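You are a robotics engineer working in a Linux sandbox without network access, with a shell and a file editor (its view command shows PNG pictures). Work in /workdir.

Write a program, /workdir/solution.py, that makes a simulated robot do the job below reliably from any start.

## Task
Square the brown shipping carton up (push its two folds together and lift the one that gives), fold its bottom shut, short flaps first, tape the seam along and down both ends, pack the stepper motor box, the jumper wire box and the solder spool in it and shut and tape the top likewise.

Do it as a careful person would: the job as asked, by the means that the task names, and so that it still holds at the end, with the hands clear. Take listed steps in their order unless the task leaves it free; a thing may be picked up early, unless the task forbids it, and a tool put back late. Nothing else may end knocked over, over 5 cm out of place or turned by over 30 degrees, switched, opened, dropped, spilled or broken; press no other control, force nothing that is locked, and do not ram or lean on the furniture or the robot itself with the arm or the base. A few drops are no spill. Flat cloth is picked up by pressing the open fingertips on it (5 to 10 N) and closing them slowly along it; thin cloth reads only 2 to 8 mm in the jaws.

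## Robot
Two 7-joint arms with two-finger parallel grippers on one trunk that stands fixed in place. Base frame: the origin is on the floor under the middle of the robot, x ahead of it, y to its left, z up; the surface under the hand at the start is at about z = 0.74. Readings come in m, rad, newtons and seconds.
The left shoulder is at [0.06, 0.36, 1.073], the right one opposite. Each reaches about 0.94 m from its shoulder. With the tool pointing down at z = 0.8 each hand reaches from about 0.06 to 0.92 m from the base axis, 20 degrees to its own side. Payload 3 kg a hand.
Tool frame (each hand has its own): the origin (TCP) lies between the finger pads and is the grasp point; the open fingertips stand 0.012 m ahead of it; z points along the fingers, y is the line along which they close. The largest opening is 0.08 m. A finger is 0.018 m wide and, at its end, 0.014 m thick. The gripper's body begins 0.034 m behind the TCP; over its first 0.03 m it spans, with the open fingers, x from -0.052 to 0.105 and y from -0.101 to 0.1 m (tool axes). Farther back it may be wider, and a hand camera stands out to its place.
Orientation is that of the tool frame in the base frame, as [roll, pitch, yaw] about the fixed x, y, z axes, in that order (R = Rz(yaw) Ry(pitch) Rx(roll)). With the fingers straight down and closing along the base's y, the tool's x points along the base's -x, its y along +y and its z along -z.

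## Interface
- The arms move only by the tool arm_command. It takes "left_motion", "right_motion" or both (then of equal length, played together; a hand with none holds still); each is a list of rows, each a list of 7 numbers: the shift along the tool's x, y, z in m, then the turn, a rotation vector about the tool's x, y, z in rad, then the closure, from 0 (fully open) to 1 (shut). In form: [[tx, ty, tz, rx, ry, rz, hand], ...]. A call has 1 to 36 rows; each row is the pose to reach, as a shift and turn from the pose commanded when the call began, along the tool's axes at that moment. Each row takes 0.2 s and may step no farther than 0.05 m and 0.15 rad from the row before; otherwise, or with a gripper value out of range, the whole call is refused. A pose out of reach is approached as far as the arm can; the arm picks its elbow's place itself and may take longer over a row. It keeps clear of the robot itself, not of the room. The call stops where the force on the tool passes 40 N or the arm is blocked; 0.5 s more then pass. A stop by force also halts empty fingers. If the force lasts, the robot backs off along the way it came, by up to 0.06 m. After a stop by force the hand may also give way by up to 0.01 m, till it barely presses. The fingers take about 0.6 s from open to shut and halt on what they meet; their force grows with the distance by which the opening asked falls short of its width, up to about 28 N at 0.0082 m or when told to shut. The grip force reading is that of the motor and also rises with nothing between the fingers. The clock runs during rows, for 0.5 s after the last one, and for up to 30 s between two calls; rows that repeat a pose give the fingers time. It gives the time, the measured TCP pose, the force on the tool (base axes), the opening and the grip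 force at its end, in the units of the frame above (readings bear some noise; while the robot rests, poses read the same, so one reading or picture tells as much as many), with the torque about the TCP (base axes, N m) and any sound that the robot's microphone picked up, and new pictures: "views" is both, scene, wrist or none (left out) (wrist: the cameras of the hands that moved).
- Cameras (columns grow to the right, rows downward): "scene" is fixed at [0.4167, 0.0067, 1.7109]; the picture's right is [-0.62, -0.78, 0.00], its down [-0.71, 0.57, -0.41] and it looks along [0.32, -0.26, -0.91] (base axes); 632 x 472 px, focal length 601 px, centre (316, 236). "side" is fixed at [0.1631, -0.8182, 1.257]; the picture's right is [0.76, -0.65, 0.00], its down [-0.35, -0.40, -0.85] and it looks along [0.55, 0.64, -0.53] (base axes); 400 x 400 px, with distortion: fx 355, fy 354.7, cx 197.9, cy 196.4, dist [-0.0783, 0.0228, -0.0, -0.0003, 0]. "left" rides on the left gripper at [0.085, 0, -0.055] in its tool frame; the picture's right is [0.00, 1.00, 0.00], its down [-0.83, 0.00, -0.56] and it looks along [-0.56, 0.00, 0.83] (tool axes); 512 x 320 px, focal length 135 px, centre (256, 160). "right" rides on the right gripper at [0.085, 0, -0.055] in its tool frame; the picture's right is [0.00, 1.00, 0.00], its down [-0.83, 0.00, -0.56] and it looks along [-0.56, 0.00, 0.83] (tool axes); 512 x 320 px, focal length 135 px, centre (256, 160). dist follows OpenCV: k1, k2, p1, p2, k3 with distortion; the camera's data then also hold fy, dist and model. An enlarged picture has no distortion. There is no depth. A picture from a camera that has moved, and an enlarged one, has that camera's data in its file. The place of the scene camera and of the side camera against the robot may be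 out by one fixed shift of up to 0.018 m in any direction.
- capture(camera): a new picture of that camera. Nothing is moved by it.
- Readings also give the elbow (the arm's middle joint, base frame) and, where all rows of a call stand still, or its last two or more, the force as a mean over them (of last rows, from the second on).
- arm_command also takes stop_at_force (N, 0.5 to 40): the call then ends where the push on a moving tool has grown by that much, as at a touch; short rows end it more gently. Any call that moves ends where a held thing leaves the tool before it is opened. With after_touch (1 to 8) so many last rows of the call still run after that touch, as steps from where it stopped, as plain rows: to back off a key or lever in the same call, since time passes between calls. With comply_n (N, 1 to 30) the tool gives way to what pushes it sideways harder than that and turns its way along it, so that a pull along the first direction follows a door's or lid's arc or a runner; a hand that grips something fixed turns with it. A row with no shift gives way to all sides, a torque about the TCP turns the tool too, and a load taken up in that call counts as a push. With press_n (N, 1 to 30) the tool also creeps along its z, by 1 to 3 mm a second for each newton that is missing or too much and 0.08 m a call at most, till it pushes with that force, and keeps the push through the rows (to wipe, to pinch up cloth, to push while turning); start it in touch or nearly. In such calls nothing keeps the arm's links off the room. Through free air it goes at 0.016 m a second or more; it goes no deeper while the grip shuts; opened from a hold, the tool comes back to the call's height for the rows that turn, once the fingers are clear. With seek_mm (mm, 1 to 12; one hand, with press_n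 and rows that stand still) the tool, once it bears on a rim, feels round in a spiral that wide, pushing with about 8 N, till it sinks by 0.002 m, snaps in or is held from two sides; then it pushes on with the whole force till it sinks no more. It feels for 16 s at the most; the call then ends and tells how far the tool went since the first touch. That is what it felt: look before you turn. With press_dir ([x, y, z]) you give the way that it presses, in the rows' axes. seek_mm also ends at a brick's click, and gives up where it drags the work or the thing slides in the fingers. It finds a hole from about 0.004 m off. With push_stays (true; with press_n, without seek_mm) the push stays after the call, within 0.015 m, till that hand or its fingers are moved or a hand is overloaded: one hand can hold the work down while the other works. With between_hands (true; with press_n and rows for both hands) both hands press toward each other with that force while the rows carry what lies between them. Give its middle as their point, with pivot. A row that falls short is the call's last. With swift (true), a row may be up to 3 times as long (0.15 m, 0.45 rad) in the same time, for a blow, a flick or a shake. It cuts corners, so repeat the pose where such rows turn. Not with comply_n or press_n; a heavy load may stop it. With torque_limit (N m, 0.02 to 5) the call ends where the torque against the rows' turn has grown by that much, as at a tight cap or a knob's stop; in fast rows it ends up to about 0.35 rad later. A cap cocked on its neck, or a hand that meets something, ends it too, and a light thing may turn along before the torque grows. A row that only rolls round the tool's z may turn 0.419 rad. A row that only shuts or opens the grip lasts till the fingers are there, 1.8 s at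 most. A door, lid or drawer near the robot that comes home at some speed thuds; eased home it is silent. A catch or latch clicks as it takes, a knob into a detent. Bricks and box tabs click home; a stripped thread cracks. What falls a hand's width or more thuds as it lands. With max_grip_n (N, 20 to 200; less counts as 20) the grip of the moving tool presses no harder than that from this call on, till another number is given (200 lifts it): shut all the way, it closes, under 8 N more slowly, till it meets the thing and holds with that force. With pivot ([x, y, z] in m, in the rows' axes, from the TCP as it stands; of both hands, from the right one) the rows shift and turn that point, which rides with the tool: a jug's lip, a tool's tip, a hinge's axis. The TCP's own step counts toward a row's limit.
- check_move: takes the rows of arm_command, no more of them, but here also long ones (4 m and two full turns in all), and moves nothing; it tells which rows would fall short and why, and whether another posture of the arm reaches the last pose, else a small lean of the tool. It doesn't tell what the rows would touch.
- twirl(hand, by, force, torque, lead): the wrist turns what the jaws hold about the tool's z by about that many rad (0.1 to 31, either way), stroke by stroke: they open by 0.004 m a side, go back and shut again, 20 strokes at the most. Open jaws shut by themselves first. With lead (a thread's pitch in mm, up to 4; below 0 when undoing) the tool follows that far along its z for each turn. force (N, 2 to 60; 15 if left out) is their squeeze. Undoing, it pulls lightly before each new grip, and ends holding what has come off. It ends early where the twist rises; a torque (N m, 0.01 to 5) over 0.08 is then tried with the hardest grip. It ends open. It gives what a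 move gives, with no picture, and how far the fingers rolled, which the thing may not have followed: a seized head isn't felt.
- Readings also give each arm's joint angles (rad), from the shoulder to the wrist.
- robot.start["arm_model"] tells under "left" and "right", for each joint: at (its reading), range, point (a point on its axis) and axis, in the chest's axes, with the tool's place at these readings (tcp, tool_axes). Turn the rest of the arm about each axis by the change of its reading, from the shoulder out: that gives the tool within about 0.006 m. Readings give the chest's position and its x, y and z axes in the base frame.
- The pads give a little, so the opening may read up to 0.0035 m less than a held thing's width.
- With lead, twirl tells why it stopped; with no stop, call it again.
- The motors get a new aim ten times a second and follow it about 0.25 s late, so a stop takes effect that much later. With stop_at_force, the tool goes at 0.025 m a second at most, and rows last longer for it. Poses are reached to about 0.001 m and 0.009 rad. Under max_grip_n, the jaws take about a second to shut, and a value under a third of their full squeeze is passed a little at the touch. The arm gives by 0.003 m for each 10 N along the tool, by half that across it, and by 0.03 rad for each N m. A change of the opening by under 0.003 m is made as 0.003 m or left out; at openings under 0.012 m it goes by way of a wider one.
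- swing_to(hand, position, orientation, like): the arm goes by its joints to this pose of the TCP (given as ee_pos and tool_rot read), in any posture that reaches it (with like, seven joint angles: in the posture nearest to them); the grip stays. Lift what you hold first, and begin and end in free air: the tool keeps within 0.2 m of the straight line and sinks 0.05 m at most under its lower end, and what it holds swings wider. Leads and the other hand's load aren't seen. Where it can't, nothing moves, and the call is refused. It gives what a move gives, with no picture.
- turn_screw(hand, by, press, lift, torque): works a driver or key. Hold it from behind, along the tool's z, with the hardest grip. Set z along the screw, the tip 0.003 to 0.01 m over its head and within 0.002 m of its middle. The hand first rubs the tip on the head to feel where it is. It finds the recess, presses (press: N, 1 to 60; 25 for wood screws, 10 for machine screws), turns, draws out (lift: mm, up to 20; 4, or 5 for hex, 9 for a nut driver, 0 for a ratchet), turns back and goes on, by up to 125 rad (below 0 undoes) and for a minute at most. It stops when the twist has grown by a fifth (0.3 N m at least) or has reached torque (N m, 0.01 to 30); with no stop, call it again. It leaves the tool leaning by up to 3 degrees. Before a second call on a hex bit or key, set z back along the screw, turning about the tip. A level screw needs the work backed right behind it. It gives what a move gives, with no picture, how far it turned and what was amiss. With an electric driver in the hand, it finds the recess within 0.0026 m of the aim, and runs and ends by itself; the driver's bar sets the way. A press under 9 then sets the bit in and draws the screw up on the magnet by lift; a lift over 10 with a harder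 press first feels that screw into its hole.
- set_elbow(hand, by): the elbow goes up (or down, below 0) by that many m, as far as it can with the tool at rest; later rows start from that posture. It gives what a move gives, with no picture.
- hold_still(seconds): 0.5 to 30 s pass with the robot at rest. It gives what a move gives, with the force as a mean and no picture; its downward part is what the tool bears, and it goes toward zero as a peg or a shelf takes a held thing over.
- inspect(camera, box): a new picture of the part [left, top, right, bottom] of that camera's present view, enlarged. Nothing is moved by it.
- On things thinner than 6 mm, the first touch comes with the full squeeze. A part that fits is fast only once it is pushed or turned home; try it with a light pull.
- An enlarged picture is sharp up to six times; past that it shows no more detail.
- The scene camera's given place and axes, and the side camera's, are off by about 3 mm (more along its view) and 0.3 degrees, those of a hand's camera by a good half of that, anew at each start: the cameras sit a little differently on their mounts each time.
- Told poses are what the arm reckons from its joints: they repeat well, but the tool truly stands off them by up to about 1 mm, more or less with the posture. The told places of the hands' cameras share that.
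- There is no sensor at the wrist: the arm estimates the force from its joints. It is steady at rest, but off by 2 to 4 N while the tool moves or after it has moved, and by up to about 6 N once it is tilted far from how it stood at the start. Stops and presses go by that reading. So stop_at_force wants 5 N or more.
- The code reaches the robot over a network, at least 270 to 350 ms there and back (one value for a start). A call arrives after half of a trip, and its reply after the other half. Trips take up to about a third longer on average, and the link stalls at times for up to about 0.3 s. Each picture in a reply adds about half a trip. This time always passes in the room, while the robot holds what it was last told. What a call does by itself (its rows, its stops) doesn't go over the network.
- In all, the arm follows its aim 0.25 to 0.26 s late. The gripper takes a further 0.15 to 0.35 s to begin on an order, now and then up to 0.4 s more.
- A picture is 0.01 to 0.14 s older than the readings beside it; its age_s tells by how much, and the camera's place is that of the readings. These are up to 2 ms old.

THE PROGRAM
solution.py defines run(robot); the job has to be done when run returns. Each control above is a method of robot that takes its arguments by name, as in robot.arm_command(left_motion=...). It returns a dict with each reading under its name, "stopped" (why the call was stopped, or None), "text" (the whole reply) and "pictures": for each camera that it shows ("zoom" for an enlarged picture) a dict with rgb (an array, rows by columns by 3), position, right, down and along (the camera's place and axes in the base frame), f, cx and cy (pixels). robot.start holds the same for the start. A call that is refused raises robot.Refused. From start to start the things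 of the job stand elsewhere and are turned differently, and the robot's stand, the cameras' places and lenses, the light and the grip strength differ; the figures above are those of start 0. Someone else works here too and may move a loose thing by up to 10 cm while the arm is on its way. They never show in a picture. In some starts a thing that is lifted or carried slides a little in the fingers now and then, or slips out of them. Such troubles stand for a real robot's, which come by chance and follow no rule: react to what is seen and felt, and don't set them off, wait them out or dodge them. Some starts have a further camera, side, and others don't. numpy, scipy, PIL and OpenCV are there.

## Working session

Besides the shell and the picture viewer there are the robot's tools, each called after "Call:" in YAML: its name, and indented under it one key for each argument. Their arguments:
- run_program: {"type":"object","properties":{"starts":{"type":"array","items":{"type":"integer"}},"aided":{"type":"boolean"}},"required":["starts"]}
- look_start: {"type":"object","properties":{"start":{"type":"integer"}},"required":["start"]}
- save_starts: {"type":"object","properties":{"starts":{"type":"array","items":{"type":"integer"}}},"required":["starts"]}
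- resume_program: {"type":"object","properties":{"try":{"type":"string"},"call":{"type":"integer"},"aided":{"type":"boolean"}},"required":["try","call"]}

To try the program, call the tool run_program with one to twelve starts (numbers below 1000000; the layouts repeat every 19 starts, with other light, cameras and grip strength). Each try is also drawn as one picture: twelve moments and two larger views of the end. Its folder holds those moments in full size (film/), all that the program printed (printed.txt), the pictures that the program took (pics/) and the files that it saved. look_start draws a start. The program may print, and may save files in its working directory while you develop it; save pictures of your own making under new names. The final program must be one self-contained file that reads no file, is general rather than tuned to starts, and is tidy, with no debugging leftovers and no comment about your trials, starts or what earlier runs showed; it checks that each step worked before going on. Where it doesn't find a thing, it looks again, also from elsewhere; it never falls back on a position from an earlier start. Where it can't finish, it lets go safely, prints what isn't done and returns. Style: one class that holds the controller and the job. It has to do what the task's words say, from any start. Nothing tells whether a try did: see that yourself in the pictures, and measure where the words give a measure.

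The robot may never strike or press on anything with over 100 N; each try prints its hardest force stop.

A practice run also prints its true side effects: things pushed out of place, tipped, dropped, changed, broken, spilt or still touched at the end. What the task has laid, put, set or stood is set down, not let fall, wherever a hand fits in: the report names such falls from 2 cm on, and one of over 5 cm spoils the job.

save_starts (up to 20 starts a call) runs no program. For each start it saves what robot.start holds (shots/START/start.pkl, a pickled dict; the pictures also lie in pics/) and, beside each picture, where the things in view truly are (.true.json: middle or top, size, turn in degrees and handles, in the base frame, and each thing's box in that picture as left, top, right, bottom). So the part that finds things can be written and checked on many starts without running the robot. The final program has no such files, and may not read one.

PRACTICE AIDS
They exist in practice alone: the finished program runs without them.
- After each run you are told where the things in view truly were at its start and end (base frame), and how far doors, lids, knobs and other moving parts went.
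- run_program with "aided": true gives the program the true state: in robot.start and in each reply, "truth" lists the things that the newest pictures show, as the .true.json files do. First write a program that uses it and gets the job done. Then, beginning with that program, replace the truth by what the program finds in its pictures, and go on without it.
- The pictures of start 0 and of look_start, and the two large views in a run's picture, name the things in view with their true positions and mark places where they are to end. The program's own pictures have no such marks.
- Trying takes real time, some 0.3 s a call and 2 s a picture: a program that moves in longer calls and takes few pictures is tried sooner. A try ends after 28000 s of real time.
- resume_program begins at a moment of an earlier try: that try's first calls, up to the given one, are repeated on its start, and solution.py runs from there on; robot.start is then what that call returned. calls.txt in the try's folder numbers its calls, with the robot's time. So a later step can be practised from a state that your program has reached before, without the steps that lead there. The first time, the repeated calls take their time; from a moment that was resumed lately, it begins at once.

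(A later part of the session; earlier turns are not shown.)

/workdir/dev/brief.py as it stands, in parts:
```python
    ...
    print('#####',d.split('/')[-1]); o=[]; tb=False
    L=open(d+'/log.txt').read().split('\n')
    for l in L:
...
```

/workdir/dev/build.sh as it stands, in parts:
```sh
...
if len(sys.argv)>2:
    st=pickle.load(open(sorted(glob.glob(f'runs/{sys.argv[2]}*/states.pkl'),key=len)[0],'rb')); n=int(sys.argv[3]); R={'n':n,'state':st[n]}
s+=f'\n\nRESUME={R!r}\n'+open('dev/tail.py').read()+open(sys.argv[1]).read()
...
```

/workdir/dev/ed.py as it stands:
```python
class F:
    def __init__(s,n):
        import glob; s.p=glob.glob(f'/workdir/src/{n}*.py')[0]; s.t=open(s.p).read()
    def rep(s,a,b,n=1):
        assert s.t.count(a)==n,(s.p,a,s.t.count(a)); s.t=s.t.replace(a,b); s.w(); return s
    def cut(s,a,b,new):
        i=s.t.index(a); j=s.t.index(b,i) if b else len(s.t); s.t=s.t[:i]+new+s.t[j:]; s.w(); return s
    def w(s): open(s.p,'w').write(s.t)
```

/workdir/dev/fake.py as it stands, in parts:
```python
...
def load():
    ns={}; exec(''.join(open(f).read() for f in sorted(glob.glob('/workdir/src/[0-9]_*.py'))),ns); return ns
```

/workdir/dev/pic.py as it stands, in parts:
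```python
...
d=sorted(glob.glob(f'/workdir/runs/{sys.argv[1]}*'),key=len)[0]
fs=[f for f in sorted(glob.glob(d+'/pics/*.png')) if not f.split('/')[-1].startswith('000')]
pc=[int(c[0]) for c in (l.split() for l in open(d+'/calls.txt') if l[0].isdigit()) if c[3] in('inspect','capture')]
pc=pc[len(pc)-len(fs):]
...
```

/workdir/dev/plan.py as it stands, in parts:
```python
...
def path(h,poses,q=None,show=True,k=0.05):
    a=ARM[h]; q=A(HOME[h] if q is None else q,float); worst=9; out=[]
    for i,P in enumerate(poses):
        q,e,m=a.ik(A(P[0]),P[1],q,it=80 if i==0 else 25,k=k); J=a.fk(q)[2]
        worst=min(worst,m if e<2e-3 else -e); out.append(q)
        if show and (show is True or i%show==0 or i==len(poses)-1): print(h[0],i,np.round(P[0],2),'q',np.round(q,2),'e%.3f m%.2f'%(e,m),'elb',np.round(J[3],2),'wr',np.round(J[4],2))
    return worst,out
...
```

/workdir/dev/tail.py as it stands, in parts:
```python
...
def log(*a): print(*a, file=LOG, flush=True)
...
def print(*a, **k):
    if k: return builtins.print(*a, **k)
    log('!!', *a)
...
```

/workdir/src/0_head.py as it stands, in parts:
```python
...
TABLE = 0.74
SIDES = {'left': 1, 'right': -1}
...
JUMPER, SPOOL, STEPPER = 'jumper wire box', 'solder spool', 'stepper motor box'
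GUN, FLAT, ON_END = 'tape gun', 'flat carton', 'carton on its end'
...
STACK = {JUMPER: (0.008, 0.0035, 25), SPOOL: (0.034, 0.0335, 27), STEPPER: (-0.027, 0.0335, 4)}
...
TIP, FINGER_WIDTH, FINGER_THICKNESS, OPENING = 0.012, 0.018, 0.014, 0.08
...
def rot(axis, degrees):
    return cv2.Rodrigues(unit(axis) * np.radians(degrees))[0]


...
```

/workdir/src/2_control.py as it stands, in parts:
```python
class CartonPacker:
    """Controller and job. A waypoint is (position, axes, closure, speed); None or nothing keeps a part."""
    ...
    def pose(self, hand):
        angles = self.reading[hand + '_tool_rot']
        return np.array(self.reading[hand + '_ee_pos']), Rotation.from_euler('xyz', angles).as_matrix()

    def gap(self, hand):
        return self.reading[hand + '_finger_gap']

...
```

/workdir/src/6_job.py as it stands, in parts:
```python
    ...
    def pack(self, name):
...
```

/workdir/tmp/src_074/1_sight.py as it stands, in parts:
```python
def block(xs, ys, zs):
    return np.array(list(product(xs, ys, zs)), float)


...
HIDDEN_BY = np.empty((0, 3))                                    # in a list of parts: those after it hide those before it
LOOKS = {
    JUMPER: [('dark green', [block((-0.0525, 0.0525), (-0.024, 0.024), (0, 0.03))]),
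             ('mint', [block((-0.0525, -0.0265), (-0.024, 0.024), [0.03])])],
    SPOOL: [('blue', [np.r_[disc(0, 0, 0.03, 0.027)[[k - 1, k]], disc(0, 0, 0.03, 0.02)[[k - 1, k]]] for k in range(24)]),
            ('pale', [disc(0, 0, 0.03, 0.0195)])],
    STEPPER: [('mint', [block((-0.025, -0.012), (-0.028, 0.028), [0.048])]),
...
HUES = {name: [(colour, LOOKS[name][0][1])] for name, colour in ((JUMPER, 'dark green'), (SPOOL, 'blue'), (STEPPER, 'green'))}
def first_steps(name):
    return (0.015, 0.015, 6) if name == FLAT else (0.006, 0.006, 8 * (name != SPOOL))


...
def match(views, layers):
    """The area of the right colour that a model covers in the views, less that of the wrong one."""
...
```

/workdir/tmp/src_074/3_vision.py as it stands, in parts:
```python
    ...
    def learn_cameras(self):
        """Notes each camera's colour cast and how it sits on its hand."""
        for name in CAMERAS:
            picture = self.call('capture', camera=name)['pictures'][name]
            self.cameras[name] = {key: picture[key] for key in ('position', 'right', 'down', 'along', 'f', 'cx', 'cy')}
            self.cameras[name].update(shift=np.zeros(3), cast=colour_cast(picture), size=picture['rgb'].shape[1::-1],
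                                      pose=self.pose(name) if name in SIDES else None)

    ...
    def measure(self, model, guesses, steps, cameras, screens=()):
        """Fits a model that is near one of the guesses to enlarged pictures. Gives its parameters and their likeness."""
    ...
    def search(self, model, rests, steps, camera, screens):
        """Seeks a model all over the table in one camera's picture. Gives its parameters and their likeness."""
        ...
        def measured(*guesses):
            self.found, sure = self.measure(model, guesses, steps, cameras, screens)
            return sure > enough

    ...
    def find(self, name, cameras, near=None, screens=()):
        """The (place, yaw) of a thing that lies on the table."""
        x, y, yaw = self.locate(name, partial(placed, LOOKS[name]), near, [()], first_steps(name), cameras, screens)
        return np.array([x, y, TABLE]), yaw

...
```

View /workdir/tmp/m.png

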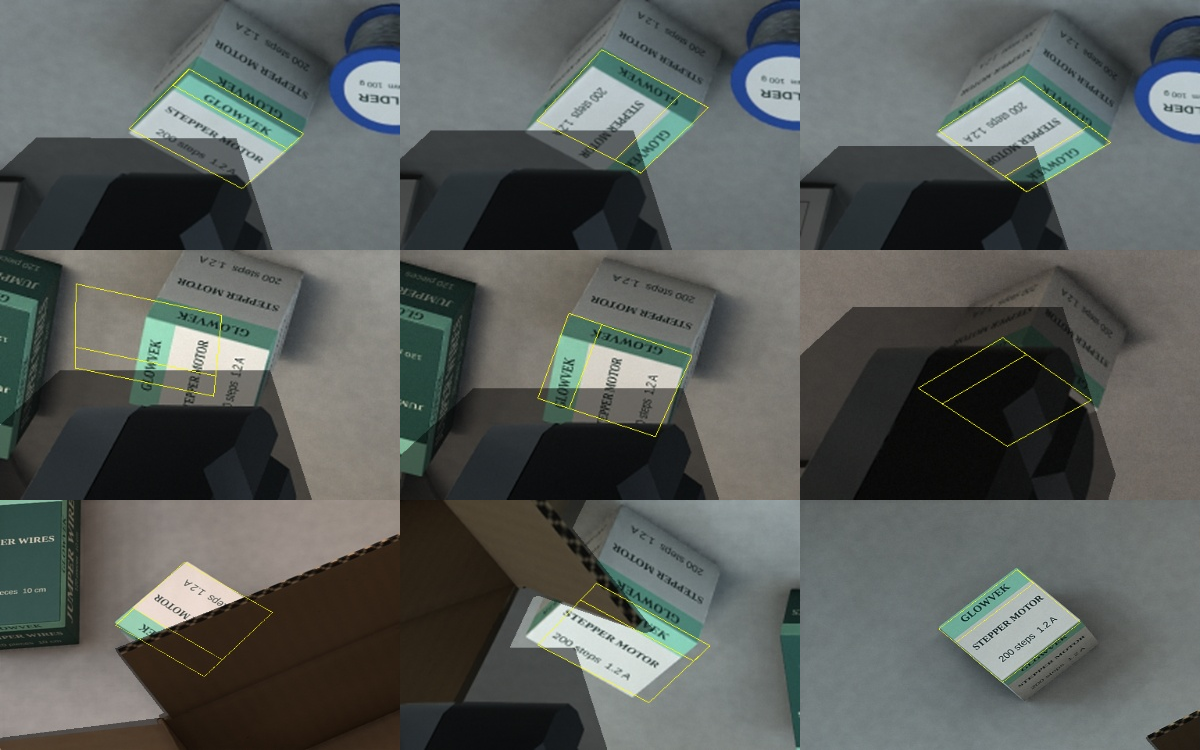

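```bash
cd /workdir; cat dev/vis.py | head -30; cat runs/074_start25/pics/$(ls runs/074_start25/pics | grep zoom.json | head -1); cat > dev/replay.py <<'E'
"""offline re-measurement of logged measures"""
import glob,re,pickle,json,sys,cv2,numpy as np
src=''.join(open(f).read() for f in sorted(glob.glob('/workdir/src/[0-9]_*.py'))); exec(src)
def load(f):
    j=json.load(open(f[:-4]+'.json')); j=j.get('camera',j) if isinstance(j.get('camera'),dict) else j
    return {**{k:np.array(v) if isinstance(v,list) else v for k,v in j.items()},'rgb':cv2.imread(f)[...,::-1]}
def cases(pattern,what):
    for d in sorted(glob.glob(f'/workdir/runs/{pattern}')):
        fs=[f for f in sorted(glob.glob(d+'/pics/*.png'),key=lambda f:int(f.split('/')[-1].split('_')[0])) if not f.split('/')[-1].startswith('000')]
        pc=[int(c[0]) for c in (l.split() for l in open(d+'/calls.txt') if l[0].isdigit()) if c[3] in('inspect','capture')]
        if not fs: continue
        pc=pc[len(pc)-len(fs):]; st=pickle.load(open(d+'/states.pkl','rb'))
        for l in open(d+'/log.txt',errors='ignore'):
            m=re.match(r'\s+m(\d+) (\w+) (\w+) q(\d+) \(([^)]*)\) d\d+ (.*?) +err\(([^)]*)\)',l)
            if not m or not m[6].startswith(what): continue
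            n=int(m[1]); cams=[{'s':'scene','l':'left','r':'right'}[c] for c in m[3]]
            found=np.array(eval(m[5]+',')); err=np.array(eval(m[7])); truth=found.copy(); truth[:3]-=err*[.001,.001,1]
            b=CartonPacker.__new__(CartonPacker); b.__dict__.update(pickle.loads(st[n])); r={}
            for h in SIDES:
                p,a=b.aim[h]; r[h+'_ee_pos']=p; r[h+'_tool_rot']=Rotation.from_matrix(a).as_euler('xyz'); r[h+'_finger_gap']=OPENING*(1-b.closure[h])
                r[h+'_elbow']=np.array([.1,.33*SIDES[h],1.39])
            b.reading=r
            try: pics={c:fs[pc.index(n-len(cams)+1+i)] for i,c in enumerate(cams)}
            except ValueError: continue
            def call(control,camera,pics=pics,**k): return {'pictures':{'zoom':load(pics[camera])}}
            b.call=call
            yield dict(run=d.split('/')[-1],n=n,who=m[2],cams=cams,q=int(m[4]),found=found,err=err,truth=truth,b=b)
E
cat > tmp/v1.py <<'E'
import sys; sys.path.insert(0,'/workdir/dev')
from replay import *
from multiprocessing import Pool
top=block((-0.012,0.025),(-0.028,0.028),[0.048])
def band(h): return block((-0.025,0.025),(-0.028,0.028),(0.048-h,0.048))
M={'old':(LOOKS[STEPPER],HUES[STEPPER]),
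   'b12':([('mint',[band(.012),HIDDEN_BY,top]),('pale',[band(.012)])],[('green',[band(.012),HIDDEN_BY,top])]),
   'g12':([('green',[band(.012),HIDDEN_BY,top]),('pale',[band(0)])],[('green',[band(.010),HIDDEN_BY,top])]),
   'gp':([('green',[band(.012),HIDDEN_BY,top]),('white',[top])],[('green',[band(.014),HIDDEN_BY,top])])}
import replay
cm=replay.colour_maps
def cm2(picture,cast,scale):
    m=cm(picture,cast,scale); m['white']=np.minimum(m['pale'],-m['green']); return m
replay.colour_maps=cm2
C=list(cases('07[04]_*','stepper'))
def one(i):
    c=C[i]; out=[]; rng=np.random.default_rng(i); g=c['truth']+rng.normal(size=3)*[.004,.004,3]
    for k,(L,H) in M.items():
        f,q=c['b'].measure(partial(placed,H if c['who'] in('take','conf') else L),g,first_steps(STEPPER),c['cams'],c['b'].screens if c['who']!='take' else ())
        out.append([*((f-c['truth'])*[1e3,1e3,1]),q*100])
    return out
cv2.setNumThreads(1)
R=np.array(Pool(8).map(one,range(len(C))))
np.set_printoptions(precision=1,suppress=True,linewidth=200)
for who,cams in (('meas',['left']),('meas',['scene','left']),('take',['left'])):
    s=[i for i,c in enumerate(C) if c['who']==who and c['cams']==cams]; print(who,cams,len(s))
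    for j,k in enumerate(M):
        r=R[s,j]; d=np.hypot(r[:,0],r[:,1]); print(' ',k,'mean',r[:,:2].mean(0),'d50/90/max',np.percentile(d,[50,90,100]),'yaw',np.percentile(abs(r[:,2]),[50,90,100]),'q',np.percentile(r[:,3],[0,5,10,50]))
E
nproc; time python3 tmp/v1.py
```

```text
import numpy as np, json, cv2
from PIL import Image
def load(f):
    c=json.load(open(f.replace('.png','.json')))
    for k in('position','right','down','along'): c[k]=np.array(c[k])
    c['rgb']=np.array(Image.open(f).convert('RGB')); return c
def proj(c,P):
    d=np.asarray(P)-c['position']; z=d@c['along']; x=d@c['right']/z; y=d@c['down']/z
    if 'dist' in c:
        k1,k2,p1,p2,k3=c['dist']; r=x*x+y*y; k=1+k1*r+k2*r*r+k3*r**3
        x,y=x*k+2*p1*x*y+p2*(r+2*x*x),y*k+p1*(r+2*y*y)+2*p2*x*y
    return np.stack([c['cx']+c['f']*x,c['cy']+c.get('fy',c['f'])*y],-1)
def back(c,u,v,z):
    d=c['along']+c['right']*(u-c['cx'])/c['f']+c['down']*(v-c['cy'])/c['f']
    return c['position']+d*(z-c['position'][2])/d[2]
def ortho(c,o,ex,ey,w,h,res):
    U,V=np.meshgrid(np.arange(w),np.arange(h))
    P=np.asarray(o)+U[...,None]*res*np.asarray(ex)+V[...,None]*res*np.asarray(ey)
    q=proj(c,P).astype(np.float32)-0.5
    return cv2.remap(c['rgb'],q[...,0],q[...,1],cv2.INTER_LINEAR)
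{"position": [0.3645, 0.2507, 1.1339], "right": [0.0, 1.0, -0.0044], "down": [0.8254, 0.0024, 0.5645], "along": [0.5645, -0.0037, -0.8254], "f": 239.3, "cx": 455.1, "cy": 284.4, "age_s": 0.035}2
meas ['left'] 142
  old mean [-1.1  1.3] d50/90/max [ 2.6  4.  14.8] yaw [0.4 1.4 7.2] q [ 0.   3.3 74.1 87.3]
  b12 mean [ 1.2 -0.7] d50/90/max [ 2.1  7.2 14.7] yaw [ 0.5  2.1 13. ] q [ 0.   2.8 55.8 72.8]
  g12 mean [-0.2  0.6] d50/90/max [2.2 3.3 3.8] yaw [0.4 0.9 5.3] q [ 0.  48.  77.9 90.2]
  gp mean [0.  0.4] d50/90/max [2.  3.1 4.1] yaw [0.4 1.  4.8] q [ 0.  22.9 88.6 94.3]
meas ['scene', 'left'] 64
  old mean [2.1 1. ] d50/90/max [3.1 4.9 5.6] yaw [0.6 1.3 2.3] q [64.1 71.2 71.5 81.9]
  b12 mean [2.7 0.5] d50/90/max [2.8 5.7 6. ] yaw [0.9 1.6 3.5] q [58.5 59.6 65.  69.5]
  g12 mean [1.9 0.8] d50/90/max [2.1 5.  5.5] yaw [0.7 1.4 2.6] q [63.6 72.5 74.5 81.7]
  gp mean [2.  0.8] d50/90/max [2.  5.2 5.5] yaw [0.6 1.9 2.5] q [65.2 70.1 74.9 82.9]
take ['left'] 38
  old mean [-0.3  1.6] d50/90/max [2.8 5.5 6.1] yaw [0.5 1.6 1.9] q [71.  75.8 79.5 88.1]
  b12 mean [-0.1  0.3] d50/90/max [1.3 2.6 3.9] yaw [0.3 0.8 1.2] q [85.9 86.1 86.5 92.6]
  g12 mean [-0.1  0.5] d50/90/max [1.3 2.5 4. ] yaw [0.4 0.8 1.4] q [82.  86.1 87.  89.6]
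  gp mean [-0.1  0.2] d50/90/max [1.3 2.7 3.8] yaw [0.4 0.8 1.3] q [83.1 84.8 84.9 91.9]
real	0m49.456s
user	1m29.472s
sys	0m7.164s
```

```bash
cd /workdir; ls shots | tr '\n' ' '; grep -l "shots" tmp/*.py dev/*.py; cat > tmp/v2.py <<'E'
import sys; sys.path.insert(0,'/workdir/dev')
from replay import *
import replay
from multiprocessing import Pool
top=block((-0.012,0.025),(-0.028,0.028),[0.048])
def band(h): return block((-0.025,0.025),(-0.028,0.028),(0.048-h,0.048))
G=('green',[band(.012),HIDDEN_BY,top]); P=('pale',[band(0)])
M={'old':LOOKS[STEPPER],'gp':[G,P],'pg':[P,G]}
def one(s):
    st=pickle.load(open(f'shots/{s}/start.pkl','rb'))
    class R: start=st
    b=CartonPacker(R); b.call=lambda control,camera,**k:{'pictures':st['pictures']}
    b.learn_cameras(); T={}
    for f in glob.glob(f'shots/{s}/pics/*.true.json'):
        j=json.load(open(f)); j=j if isinstance(j,list) else j.get('things',j)
        for t in j: T[t['name']]=t
    t=T.get(STEPPER); out=[]
    for cam in ('scene','left'):
        for k,L in M.items():
            f,q=b.search(partial(placed,L),[()],first_steps(STEPPER),cam,())
            d=99 if f is None or t is None else min(99,np.linalg.norm(f[:2]-t['centre'][:2])*1e3)
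            out.append(f'{q*100:3.0f}/{d:2.0f}')
    return f'{s:>3} '+' '.join(out)
cv2.setNumThreads(1)
print('\n'.join(Pool(2).map(one,sorted(int(d.split('/')[1]) for d in glob.glob('shots/*')))))
E
time python3 tmp/v2.py
```

```text
0 1 10 11 12 13 14 15 16 17 18 19 2 3 4 5 6 7 8 9 tmp/crops.py
tmp/lay.py
tmp/p1.py
tmp/stat.py
tmp/tab.py
dev/kin.py
dev/x31.py
  0  91/ 6  66/99  93/ 6  82/ 3  52/ 2  82/ 2
  1  92/10  48/99  89/11  83/ 2  53/ 3  43/99
  2  93/ 4  47/99  92/ 5  48/99  47/99  47/99
  3  92/ 1  47/99  86/ 1  93/ 1  42/99  84/ 0
  4  95/ 8  46/88  87/ 7  88/ 4  50/ 4  81/ 1
  5  91/ 8  43/99  90/ 9  89/ 5  51/99  84/ 5
  6  93/ 9  53/99  92/10  45/99  44/99  47/99
  7  94/10  48/99  85/10  85/ 1  53/ 2  88/ 1
  8  93/ 4  53/99  91/ 4  79/ 4  77/ 3  77/ 3
  9  70/ 2  50/99  47/99  86/ 2  50/ 3  78/ 2
 10  94/ 3  46/99  92/ 4  78/ 2  45/99  51/99
 11  53/96  44/98  48/91  91/ 1  47/90  92/ 1
 12  93/ 7  51/99  93/ 7  86/ 2  38/ 2  79/ 1
 13  88/ 8  44/99  48/99  83/ 2  48/99  77/ 2
 14  94/12  52/18  51/19  86/ 2  43/99  81/ 3
 15  61/99  39/99  54/99  86/ 2  47/99  76/ 1
 16  93/ 4  41/99  82/ 4  76/ 1  39/99  72/ 3
 17  27/ 5   0/99  52/99  89/ 1  45/99  82/ 1
 18  54/99  43/99  50/99  90/ 2  40/99  86/ 1
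 19  90/ 7  41/99  95/ 7  90/ 3  42/99  83/ 3
real	0m18.800s
user	0m34.166s
sys	0m0.892s
```

```bash
cd /workdir; sed -i "s/^M={.*/M={'old':LOOKS[STEPPER],'mgp':[LOOKS[STEPPER][0],G,P]}/" tmp/v2.py; python3 tmp/v2.py; python3 - <<'E'
s=open('/workdir/tmp/v1.py').read()
i=s.index("M={"); j=s.index("import replay")
s=s[:i]+"G=('green',[band(.012),HIDDEN_BY,top]); P=('pale',[band(0)])\nM={'mgp':([LOOKS[STEPPER][0],G,P],[G])}\n"+s[j:]
open('/workdir/tmp/v1.py','w').write(s)
E
python3 tmp/v1.py
```

```text
  0  91/ 6  91/ 6  82/ 3  79/ 2
  1  92/10  87/10  83/ 2  82/ 2
  2  93/ 4  84/ 5  48/99  49/99
  3  92/ 1  88/ 1  93/ 1  85/ 0
  4  95/ 8  87/ 8  88/ 4  79/ 3
  5  91/ 8  84/ 9  89/ 5  82/ 4
  6  93/ 9  89/10  45/99  47/99
  7  94/10  89/10  85/ 1  83/ 1
  8  93/ 4  90/ 4  79/ 4  75/ 3
  9  70/ 2  54/99  86/ 2  78/ 1
 10  94/ 3  88/ 3  78/ 2  65/ 2
 11  53/96  47/99  91/ 1  89/ 1
 12  93/ 7  91/ 7  86/ 2  81/ 2
 13  88/ 8  87/ 8  83/ 2  73/ 1
 14  94/12  91/13  86/ 2  79/ 1
 15  61/99  62/99  86/ 2  75/ 1
 16  93/ 4  81/ 4  76/ 1  67/ 3
 17  27/ 5  32/ 5  89/ 1  83/ 1
 18  54/99  65/ 4  90/ 2  86/ 2
 19  90/ 7  92/ 7  90/ 3  82/ 2
meas ['left'] 142
  mgp mean [-0.3  0.7] d50/90/max [2.2 3.3 4.6] yaw [0.3 0.9 5.3] q [ 0.   3.5 77.1 87.2]
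meas ['scene', 'left'] 64
  mgp mean [2. 1.] d50/90/max [2.4 4.8 5.5] yaw [0.5 1.3 2.1] q [61.  68.7 71.7 80.5]
take ['left'] 38
  mgp mean [-0.1  0.3] d50/90/max [1.3 2.6 3.9] yaw [0.3 0.8 1.2] q [85.9 86.1 86.5 92.6]
```

```bash
cd /workdir; python3 - <<'E'
import re,glob,collections,numpy as np
D=collections.defaultdict(list)
for f in glob.glob('runs/07[04]_*/log.txt'):
    for l in open(f,errors='ignore'):
        m=re.match(r'\s+m(\d+) (\w+) (\w+) q(\d+) \(([^)]*)\) d(\d+) (\w+).*?err~?\(([^)]*)\)',l)
        if m:
            e=eval(m[8]); D[(m[7],m[2],m[3])].append((int(m[4]),np.hypot(e[0],e[1]),abs(e[2])))
for k in sorted(D):
    a=np.array(D[k]); g=a[a[:,1]<15]; bad=a[a[:,1]>=15]
    if len(g): print(k,len(g),'q',np.percentile(g[:,0],[0,5,50]).round(),'d',np.percentile(g[:,1],[50,95,100]).round(1),'yaw',g[:,2].max(),'bad q',sorted(bad[:,0])[-4:])
E
```

```text
('flat', 'alig', 's') 133 q [76. 76. 97.] d [ 3.  12.5 12.5] yaw 1.1 bad q []
('flat', 'conf', 'slr') 48 q [93. 93. 95.] d [2.2 5.1 5.4] yaw 1.0 bad q []
('flat', 'meas', 'lr') 133 q [95. 96. 97.] d [2.2 5.  5.8] yaw 1.4 bad q []
('jumper', 'conf', 'l') 9 q [91. 91. 95.] d [2.  2.8 3.2] yaw 1.5 bad q []
('jumper', 'lies', 'l') 13 q [69. 73. 85.] d [ 2.2 12.4 13.9] yaw 179.7 bad q [np.float64(35.0), np.float64(36.0), np.float64(75.0), np.float64(75.0)]
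('jumper', 'meas', 'l') 133 q [88. 92. 94.] d [2.2 4.1 5. ] yaw 1.0 bad q []
('jumper', 'meas', 'sl') 29 q [78. 78. 86.] d [2.  7.2 8.6] yaw 1.5 bad q [np.float64(0.0), np.float64(0.0)]
('jumper', 'take', 'l') 44 q [81. 83. 90.] d [1.4 3.  4. ] yaw 2.4 bad q []
('lying_ca', 'conf', 'slr') 16 q [94. 94. 96.] d [12.6 13.2 13.3] yaw 0.8 bad q [np.float64(94.0)]
('lying_ca', 'meas', 'slr') 33 q [89. 92. 94.] d [12.2 13.8 14.1] yaw 0.8 bad q [np.float64(95.0)]
('solder', 'lies', 'l') 15 q [61. 63. 74.] d [1.4 2.5 3. ] yaw 0.4 bad q []
('solder', 'meas', 'l') 133 q [70. 70. 81.] d [2.2 4.  5.1] yaw 0.0 bad q []
('solder', 'meas', 'sl') 47 q [55. 57. 66.] d [2.2 5.4 5.4] yaw 0.0 bad q [np.float64(0.0)]
('solder', 'take', 'l') 33 q [69. 74. 82.] d [1.4 3.  3.6] yaw 0.0 bad q [np.float64(0.0)]
('standing', 'conf', 'slr') 153 q [70. 85. 91.] d [2.2 5.  6. ] yaw 1.8 bad q []
('standing', 'meas', 'slr') 376 q [84. 87. 94.] d [3.  4.5 6.3] yaw 2.4 bad q []
('stepper', 'conf', 'l') 6 q [75. 78. 90.] d [2.1 3.9 4.5] yaw 1.0 bad q []
('stepper', 'lies', 'l') 15 q [84. 85. 88.] d [2.  3.5 4.1] yaw 1.2 bad q []
('stepper', 'meas', 'l') 140 q [ 0. 62. 87.] d [ 2.8  7.1 14.9] yaw 6.7 bad q [np.float64(0.0), np.float64(32.0)]
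('stepper', 'meas', 'sl') 64 q [65. 71. 82.] d [3.2 5.8 7.2] yaw 3.0 bad q []
('stepper', 'take', 'l') 38 q [49. 74. 88.] d [ 2.8  6.1 14.4] yaw 79.1 bad q []
('tape', 'conf', 'r') 9 q [62. 62. 64.] d [ 3.6  8.2 10. ] yaw 1.5 bad q [np.float64(39.0), np.float64(46.0), np.float64(50.0), np.float64(52.0)]
('tape', 'meas', 'r') 44 q [88. 88. 89.] d [3.  5.1 5.4] yaw 1.1 bad q []
('tape', 'meas', 'sr') 18 q [60. 72. 82.] d [ 6.6  9.6 10.3] yaw 5.4 bad q [np.float64(0.0), np.float64(43.0), np.float64(63.0), np.float64(64.0)]
```

```bash
cd /workdir; grep -a "lies.*jumper" runs/07[04]_*/log.txt | cut -c6-130; grep -a "alig" runs/074_start14/log.txt | head -2; grep -a "conf.*standing" runs/07[04]_*/log.txt | grep -a " q[78][0-4]" | cut -c6-150
```

```text
070_start13/log.txt:   m290 lies l q87 (0.578,-0.033,112) d2 jumper w err(-1,1,-179.3)
070_start15/log.txt:   m302 lies l q87 (0.579,-0.026,110) d3 jumper w err(0,2,179.0)
070_start16/log.txt:   m392 lies l q82 (0.575,-0.034,-68) d3 jumper w err(-2,0,-179.2)
070_start17/log.txt:   m336 lies l q88 (0.578,-0.033,110) d1 jumper w err(-0,-1,-0.5)
070_start18/log.txt:   m300 lies l q77 (0.574,-0.019,109) d12 jumper w err(-5,13,179.1)
070_start4/log.txt:   m328 lies l q88 (0.577,-0.031,110) d4 jumper w err(-3,0,-1.0)
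074_start1/log.txt:   m317 lies l q89 (0.570,-0.039,109) d13 jumper w err(-0,0,-1.1)
074_start12/log.txt:   m324 lies l q36 (0.547,0.023,37) d63 jumper w err(-231,-139,-147.0)
074_start12/log.txt:   m372 lies l q18 (0.577,-0.010,111) d23 jumper w err(-216,-186,110.4)
074_start12/log.txt:   m440 lies l q35 (0.555,0.015,24) d53 jumper w err(-235,-229,-161.5)
074_start12/log.txt:   m463 lies l q75 (0.571,-0.015,112) d19 jumper w err(-7,20,-179.3)
074_start14/log.txt:   m354 lies l q82 (0.580,-0.022,110) d3 jumper w err(-0,3,-0.9)
074_start21/log.txt:   m336 lies l q76 (0.580,-0.032,111) d2 jumper w err(1,3,-179.7)
074_start22/log.txt:   m328 lies l q85 (0.582,-0.029,109) d3 jumper w err(3,-0,-1.4)
074_start24/log.txt:   m304 lies l q75 (0.575,-0.021,108) d14 jumper w err(-6,14,179.1)
074_start25/log.txt:   m349 lies l q87 (0.582,-0.029,109) d1 jumper w err(1,2,-0.7)
074_start26/log.txt:   m285 lies l q69 (0.574,-0.026,110) d14 jumper w err(-3,11,0.3)
074_start27/log.txt:   m341 lies l q83 (0.575,-0.025,111) d2 jumper w err(-2,-0,0.6)
   m11 alig s q76 (0.535,-0.341,42) d14 flat car err(11,6,0.8)
   m35 alig s q76 (0.535,-0.341,42) d14 flat car err(11,6,0.7)
070_start15/log.txt:   m145 conf slr q83 (0.580,-0.039,90,-0,-1,-1) d2 standing err(1,1,-0.1) T bw:90
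070_start18/log.txt:   m145 conf slr q81 (0.582,-0.039,90,1,-0,-2) d2 standing err(2,1,-0.2) T bw:90
074_start14/log.txt:   m148 conf slr q80 (0.580,-0.041,90,0,-1,-1) d5 standing err(1,-0,0.4) T bw:91
074_start19/log.txt:   m148 conf slr q83 (0.580,-0.042,90,-1,1,-1) d4 standing err(0,-2,-0.4) T bw:90
074_start22/log.txt:   m160 conf slr q72 (0.581,-0.040,92,2,-1,-1) d1 standing err(2,-1,0.7) T bw:91
074_start22/log.txt:   m298 conf slr q81 (0.582,-0.041,20,-3,-0,-0) d3 standing err(3,-1,0.2) T bw:93 lbf:93 rbf:94
074_start24/log.txt:   m150 conf slr q70 (0.578,-0.041,89,-0,-1,-1) d2 standing err(-1,-2,-1.3) T bw:90
074_start27/log.txt:   m428 conf slr q84 (0.577,-0.033,21,-1,92,-53) d0 standing err(-2,1,0.5) T btf:-56 bw:92 ftf:-56 ltf:95 rbf:95 rtf:96
```

```bash
cd /workdir; python3 - <<'E'
import cv2,numpy as np
a=cv2.imread('runs/074_start14/m011.jpg'); b=cv2.imread('runs/074_start24/m150.jpg'); c=cv2.imread('runs/074_start12/m324.jpg'); d=cv2.imread('runs/074_start12/m463.jpg')
cv2.imwrite('tmp/m.png',np.vstack([np.hstack([a,c,d]),b]))
E
```

```text
(no output)
```

View /workdir/tmp/m.png

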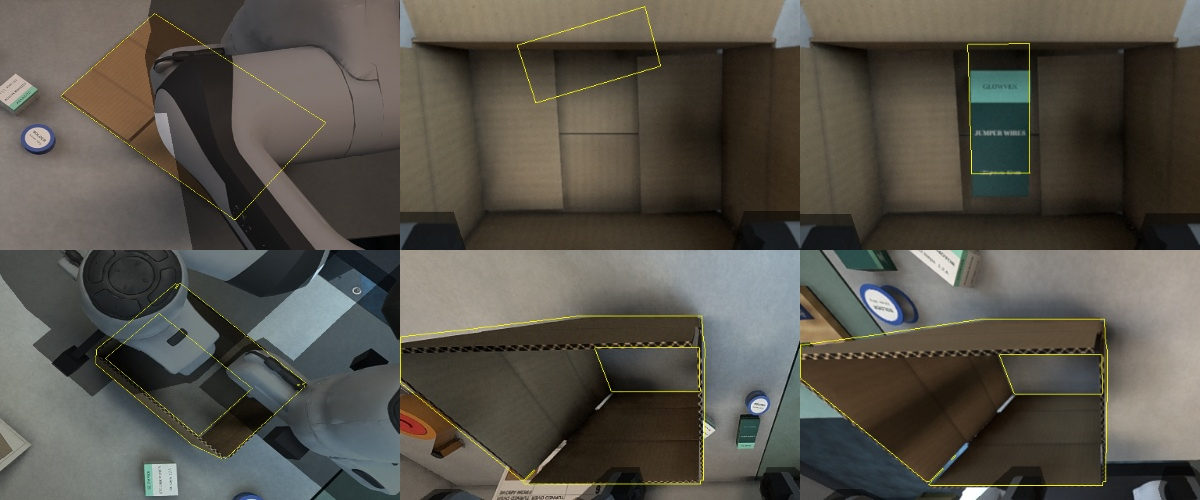

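```bash
cd /workdir; python3 - <<'E'
import sys; sys.path.insert(0,'dev')
from ed import F
F('1').rep("""    STEPPER: [('mint', [block((-0.025, -0.012), (-0.028, 0.028), [0.048])]),
              ('pale', [block((-0.025, 0.025), (-0.028, 0.028), [0.048])])],
""","""    STEPPER: [('mint', [block((-0.025, -0.012), (-0.028, 0.028), [0.048])]),
              ('green', [block((-0.025, 0.025), (-0.028, 0.028), (0.036, 0.048)), HIDDEN_BY,
                         block((-0.012, 0.025), (-0.028, 0.028), [0.048])]),
              ('pale', [block((-0.025, 0.025), (-0.028, 0.028), [0.048])])],
""").rep("""HUES = {name: [(colour, LOOKS[name][0][1])] for name, colour in ((JUMPER, 'dark green'), (SPOOL, 'blue'), (STEPPER, 'green'))}""",
"""HUES = {JUMPER: LOOKS[JUMPER][:1], SPOOL: LOOKS[SPOOL][:1], STEPPER: LOOKS[STEPPER][1:2]}""")
F('0').rep("STEPPER: 0.62, GUN: 0.6}       ","STEPPER: 0.68, GUN: 0.6}")
F('3').rep("if sure > 0.8 and np.linalg.norm(shift)","if sure > 0.65 and np.linalg.norm(shift)").rep("if sure > enough and measured(rough):","if sure > enough - 0.1 and measured(rough):").rep('''    def find_gun(self''','''    def find_items(self, names, cameras, screens=()):
        """Looks for the things to pack. A pose that is known already is kept if the pictures bear it out."""
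        for name in names:
            known = self.items.get(name)
            place, yaw = self.find(name, cameras, known, screens)
            if not known or np.linalg.norm(place - known[0]) > 0.007 or abs(yaw - known[1]) > 5:
                self.items[name] = place, yaw

    def find_gun(self''')
F('6').rep("self.items = {name: self.find(name, ['left'], self.items.get(name)) for name in STACK}","self.find_items(STACK, ['left'])").rep("""            carton = self.sought(*self.found)[0][1]
            self.items = {other: self.find(other, ['scene', 'left'], self.items[other], carton) for other in self.items}
""","""            self.find_items(self.items, ['scene', 'left'], self.sought(*self.found)[0][1])
""")
F('5').rep("""        if sure < 0.45 or np.hypot(x - place[0], y - place[1]) > 0.012 or abs(turn) > 10:
            raise RuntimeError(f'the {name} has been moved')
        self.items[name] = np.array([x, y, TABLE]), seen
""","""        if sure > 0.6:
            self.items[name] = np.array([x, y, TABLE]), seen
        if sure <= 0.6 or np.hypot(x - place[0], y - place[1]) > 0.012 or abs(turn) > 10:
            raise RuntimeError(f'the {name} has been moved')
""").rep("['left'])[1] > 0.45","['left'])[1] > 0.52").rep("*self.items[name]) < 0.002 or","*self.items[name]) < 0 or")
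E
python3 - <<'E'
import re,glob
for f in sorted(glob.glob('runs/0[5-7]*/log.txt')):
    L=open(f,errors='ignore').read().split('\n'); t0=None; out=[]
    for i,l in enumerate(L):
        m=re.match(r'#(\d+) t(\d+) (\w+)',l)
        if not m: continue
        if m[3] in('seize','grip'): t0=int(m[2]); g=re.search(r'gap([\d.]+)',l); g=g and g[1]
        if 'held thing left' in l and t0: out.append(f"{m[3][:8]}:{g}:+{int(m[2])-t0}s r{re.search(r'row (\d+)',l)[1]}")
    if out: print(f[5:-8],*out)
E
```

```text
057_start0 carry:22.1:+8s r15
057_start10 carry:21.8:+2s r7 carry:55.5:+2s r2 carry:55.5:+3s r1 carry:21.8:+45s r17
057_start2 carry:22.1:+6s r5 carry:22.1:+5s r7 carry:22.1:+3s r8
057_start6 carry:46.8:+3s r5 carry:22.0:+5s r4 carry:22.0:+3s r9 carry:22.0:+13s r18 carry:22.0:+7s r14
057_start8 carry:22.0:+3s r8
057_start9 carry:22.0:+2s r6 carry:53.4:+3s r3
061_start6 put_gun_:22.0:+50s r25
070_start16 run_tape:22.0:+43s r12
074_start12 shift_it:53.8:+3s r4 lower_in:47.3:+4s r7 lower_in:47.3:+5s r7 shift_it:47.3:+2s r3 lower_in:47.3:+3s r4
074_start19 run_tape:22.1:+10s r6 run_tape:22.1:+10s r9
```

```bash
cd /workdir; cat > tmp/v3.py <<'E'
import sys; sys.path.insert(0,'/workdir/dev')
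from replay import *
from multiprocessing import Pool
names={'jumper':JUMPER,'solder':SPOOL,'stepper':STEPPER}
C=[(names[k],c) for k in names for c in cases('07[04]_*',k) if c['who']=='lies']
def one(i):
    name,c=C[i]; b=c['b']; centre,yaw=b.carton; out=[]
    for n in [name]+list(STACK)[list(STACK).index(name)+1:][:1]:
        across,floor,_=STACK[n]; p=centre+rot(Z,yaw)@Y*across
        for M in (HUES,LOOKS):
            f,q=b.measure(partial(placed,M[n],height=floor),[(*p[:2],yaw+t) for t in range(0,360,90)],first_steps(n),['left'])
            out.append(f"{q*100:3.0f}/{min(99,np.linalg.norm(f[:2]-c['truth'][:2])*1e3):2.0f}")
    return f"{name[:6]} {c['run'][9:]:>2} "+' '.join(out)
cv2.setNumThreads(1)
R=Pool(2).map(one,range(len(C)))
for i in range(0,len(R),2): print(' | '.join(f'{r:38}' for r in R[i:i+2]))
E
python3 tmp/v3.py
```

```text
jumper 13  87/ 1  89/ 1  36/ 5  46/19  | jumper 15  87/ 2  80/ 3  35/ 7  47/ 8 
jumper 16  82/ 2  79/ 2  36/ 4  45/10  | jumper 17  88/ 1  82/ 1  29/31  39/13 
jumper 18  77/14  70/15  33/16  46/ 7  | jumper  4  88/ 3  81/ 4  35/ 5  38/ 5 
jumper  1  89/ 0  83/ 1  29/ 3  25/33  | jumper 12  36/99   0/99   0/99   0/99 
jumper 12  18/99   0/99   0/99   0/99  | jumper 12  35/99   0/99   0/99   0/99 
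jumper 12  75/21  71/23  36/ 6  46/ 6  | jumper 14  82/ 3  72/ 7  32/17  41/ 2 
jumper 21  76/ 4  83/ 2  34/ 6  39/39  | jumper 22  86/ 3  80/ 3  30/15  43/ 1 
jumper 24  75/15  69/16  33/17  45/17  | jumper 25  87/ 2  81/ 2  34/17  45/ 2 
jumper 26  69/11  73/ 1  37/ 4  48/ 3  | jumper 27  82/ 2  79/ 2  36/ 7  46/ 8 
solder 13  67/ 1  64/ 1  58/50  53/45  | solder 15  77/ 1  68/ 1  57/47  53/44 
solder 16  64/ 1  62/ 1  58/49  52/44  | solder 17  75/ 1  71/ 1  58/51  54/47 
solder 18  74/ 1  67/ 1  58/49  53/44  | solder  4  75/ 3  69/ 3  58/45  52/20 
solder  1  87/ 1  78/ 2  57/49  55/47  | solder 12  66/ 2  62/ 2  57/49  52/43 
solder 14  75/ 2  70/ 2  58/51  55/48  | solder 21  74/ 2  71/ 1  58/49  54/42 
solder 22  81/ 2  73/ 2  58/53  52/46  | solder 24  78/ 1  67/ 1  57/49  53/43 
solder 25  68/ 2  66/ 1  58/47  53/41  | solder 26  61/ 2  59/ 2  58/51  47/12 
solder 27  73/ 2  69/ 2  58/49  54/45  | steppe 13  85/ 1  84/ 0               
steppe 15  56/12  85/ 1                | steppe 16  96/ 1  87/ 1               
steppe 17  94/ 2  83/ 1                | steppe 18  93/ 1  84/ 2               
steppe  4  95/ 3  82/ 4                | steppe  1  94/ 1  83/ 1               
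steppe 12  96/ 1  84/ 2                | steppe 14  56/ 9  81/ 2               
steppe 21  97/ 2  87/ 1                | steppe 22  89/ 3  81/ 2               
steppe 24  93/ 2  84/ 1                | steppe 25  55/12  86/ 1               
steppe 26  98/ 1  86/ 1                | steppe 27  93/ 1  83/ 2               
```

```bash
cd /workdir; python3 - <<'E'
import sys; sys.path.insert(0,'dev')
from ed import F
F('1').rep("""'dark green': np.maximum(green, (-light - 0.75) / 0.3), 'blue': (blue - red - 0.25) / 0.2}""","""'dark green': np.maximum(green, (-light - 0.75) / 0.3), 'blue': np.minimum(blue - red - 0.25, blue - 0.18) / 0.2}""")
E
python3 tmp/v3.py | grep -v "^steppe" | head -17; cat > tmp/v4.py <<'E'
import sys; sys.path.insert(0,'/workdir/dev')
from replay import *
from multiprocessing import Pool
C=list(cases('07[04]_*','solder'))
def one(i):
    c=C[i]; rng=np.random.default_rng(i); g=c['truth']+rng.normal(size=3)*[.004,.004,0]
    f,q=c['b'].measure(partial(placed,(HUES if c['who'] in('take','conf') else LOOKS)[SPOOL]),g,first_steps(SPOOL),c['cams'],c['b'].screens if c['who']!='take' else ())
    return [*((f-c['truth'])*[1e3,1e3,1]),q*100,c['q']]
cv2.setNumThreads(1)
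R=np.array(Pool(2).map(one,range(len(C))))
np.set_printoptions(precision=1,suppress=True,linewidth=200)
for who,cams in (('meas',['left']),('meas',['scene','left']),('take',['left'])):
    r=R[[i for i,c in enumerate(C) if c['who']==who and c['cams']==cams and c['q']>0]]; d=np.hypot(r[:,0],r[:,1]); print(who,cams,len(r),'d',np.percentile(d,[50,90,100]),'q',np.percentile(r[:,3],[0,5,10,50]),'old',np.percentile(r[:,4],[0,5,10,50]))
E
python3 tmp/v4.py; sed -i "s/^M={.*/M={'s':LOOKS[SPOOL]}/; s/t=T.get(STEPPER)/t=T.get(SPOOL)/; s/first_steps(STEPPER)/first_steps(SPOOL)/" tmp/v2.py; python3 tmp/v2.py | paste - - - -
```

```text
jumper 13  87/ 1  89/ 1   0/99   0/38  | jumper 15  87/ 2  80/ 3   0/99   0/35 
jumper 16  82/ 2  79/ 2   0/99   0/24  | jumper 17  88/ 1  82/ 1   0/99   0/60 
jumper 18  77/14  70/15   0/99   0/33  | jumper  4  88/ 3  81/ 4   0/99   0/19 
jumper  1  89/ 0  83/ 1   0/99   0/36  | jumper 12  36/99   0/99   0/99   0/99 
jumper 12  18/99   0/99   0/99   0/99  | jumper 12  35/99   0/99   0/99   0/99 
jumper 12  75/21  71/23   0/99   0/33  | jumper 14  82/ 3  72/ 7   0/99   0/16 
jumper 21  76/ 4  83/ 2   0/99   0/41  | jumper 22  86/ 3  80/ 3   0/99   0/20 
jumper 24  75/15  69/16   0/99   0/31  | jumper 25  87/ 2  81/ 2   0/99   0/19 
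jumper 26  69/11  73/ 1   0/99   0/25  | jumper 27  82/ 2  79/ 2   0/99   0/23 
solder 13  84/ 1  72/ 1  58/50  53/45  | solder 15  92/ 1  75/ 1  57/47  53/44 
solder 16  82/ 1  71/ 1  58/49  52/44  | solder 17  85/ 1  76/ 1  58/51  54/47 
solder 18  90/ 1  75/ 1  58/49  53/44  | solder  4  89/ 3  75/ 3  58/45  52/20 
solder  1  90/ 2  80/ 1  57/49  55/47  | solder 12  85/ 2  70/ 2  57/49  52/43 
solder 14  88/ 1  76/ 2  58/51  55/48  | solder 21  89/ 2  78/ 2  58/49  54/42 
solder 22  88/ 2  76/ 2  58/53  52/46  | solder 24  90/ 1  72/ 1  57/49  53/43 
solder 25  86/ 2  74/ 2  58/47  53/41  | solder 26  76/ 2  66/ 2  58/51  47/12 
solder 27  87/ 2  76/ 2  58/49  54/45  | steppe 13  85/ 1  84/ 0               
meas ['left'] 133 d [2.3 3.2 4.9] q [73.  76.3 76.5 83.3] old [70. 70. 71. 81.]
meas ['scene', 'left'] 47 d [2.2 5.  5.7] q [56.5 57.5 58.7 65.7] old [55.  57.3 58.6 66. ]
take ['left'] 33 d [1.6 2.3 3.3] q [68.8 74.8 75.  82.8] old [69.  73.6 74.2 82. ]
  0  75/ 5  46/ 3	  1  77/ 9  80/ 1	  2  74/ 4  63/ 5	  3  74/ 1  70/ 5
  4   0/99  67/ 5	  5  83/ 8  71/ 4	  6   0/99  70/ 1	  7  72/12  57/ 1
  8  78/ 4  72/ 6	  9   0/99  69/ 2	 10  83/ 2  71/ 3	 11   0/99  63/ 3
 12  80/ 7  53/ 5	 13  73/ 6  59/ 1	 14  78/12  72/ 2	 15  75/ 7  78/ 3
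 16  76/ 3  51/ 2	 17   0/99  74/ 1	 18  46/ 3  76/ 1	 19  77/ 8  52/ 4
```

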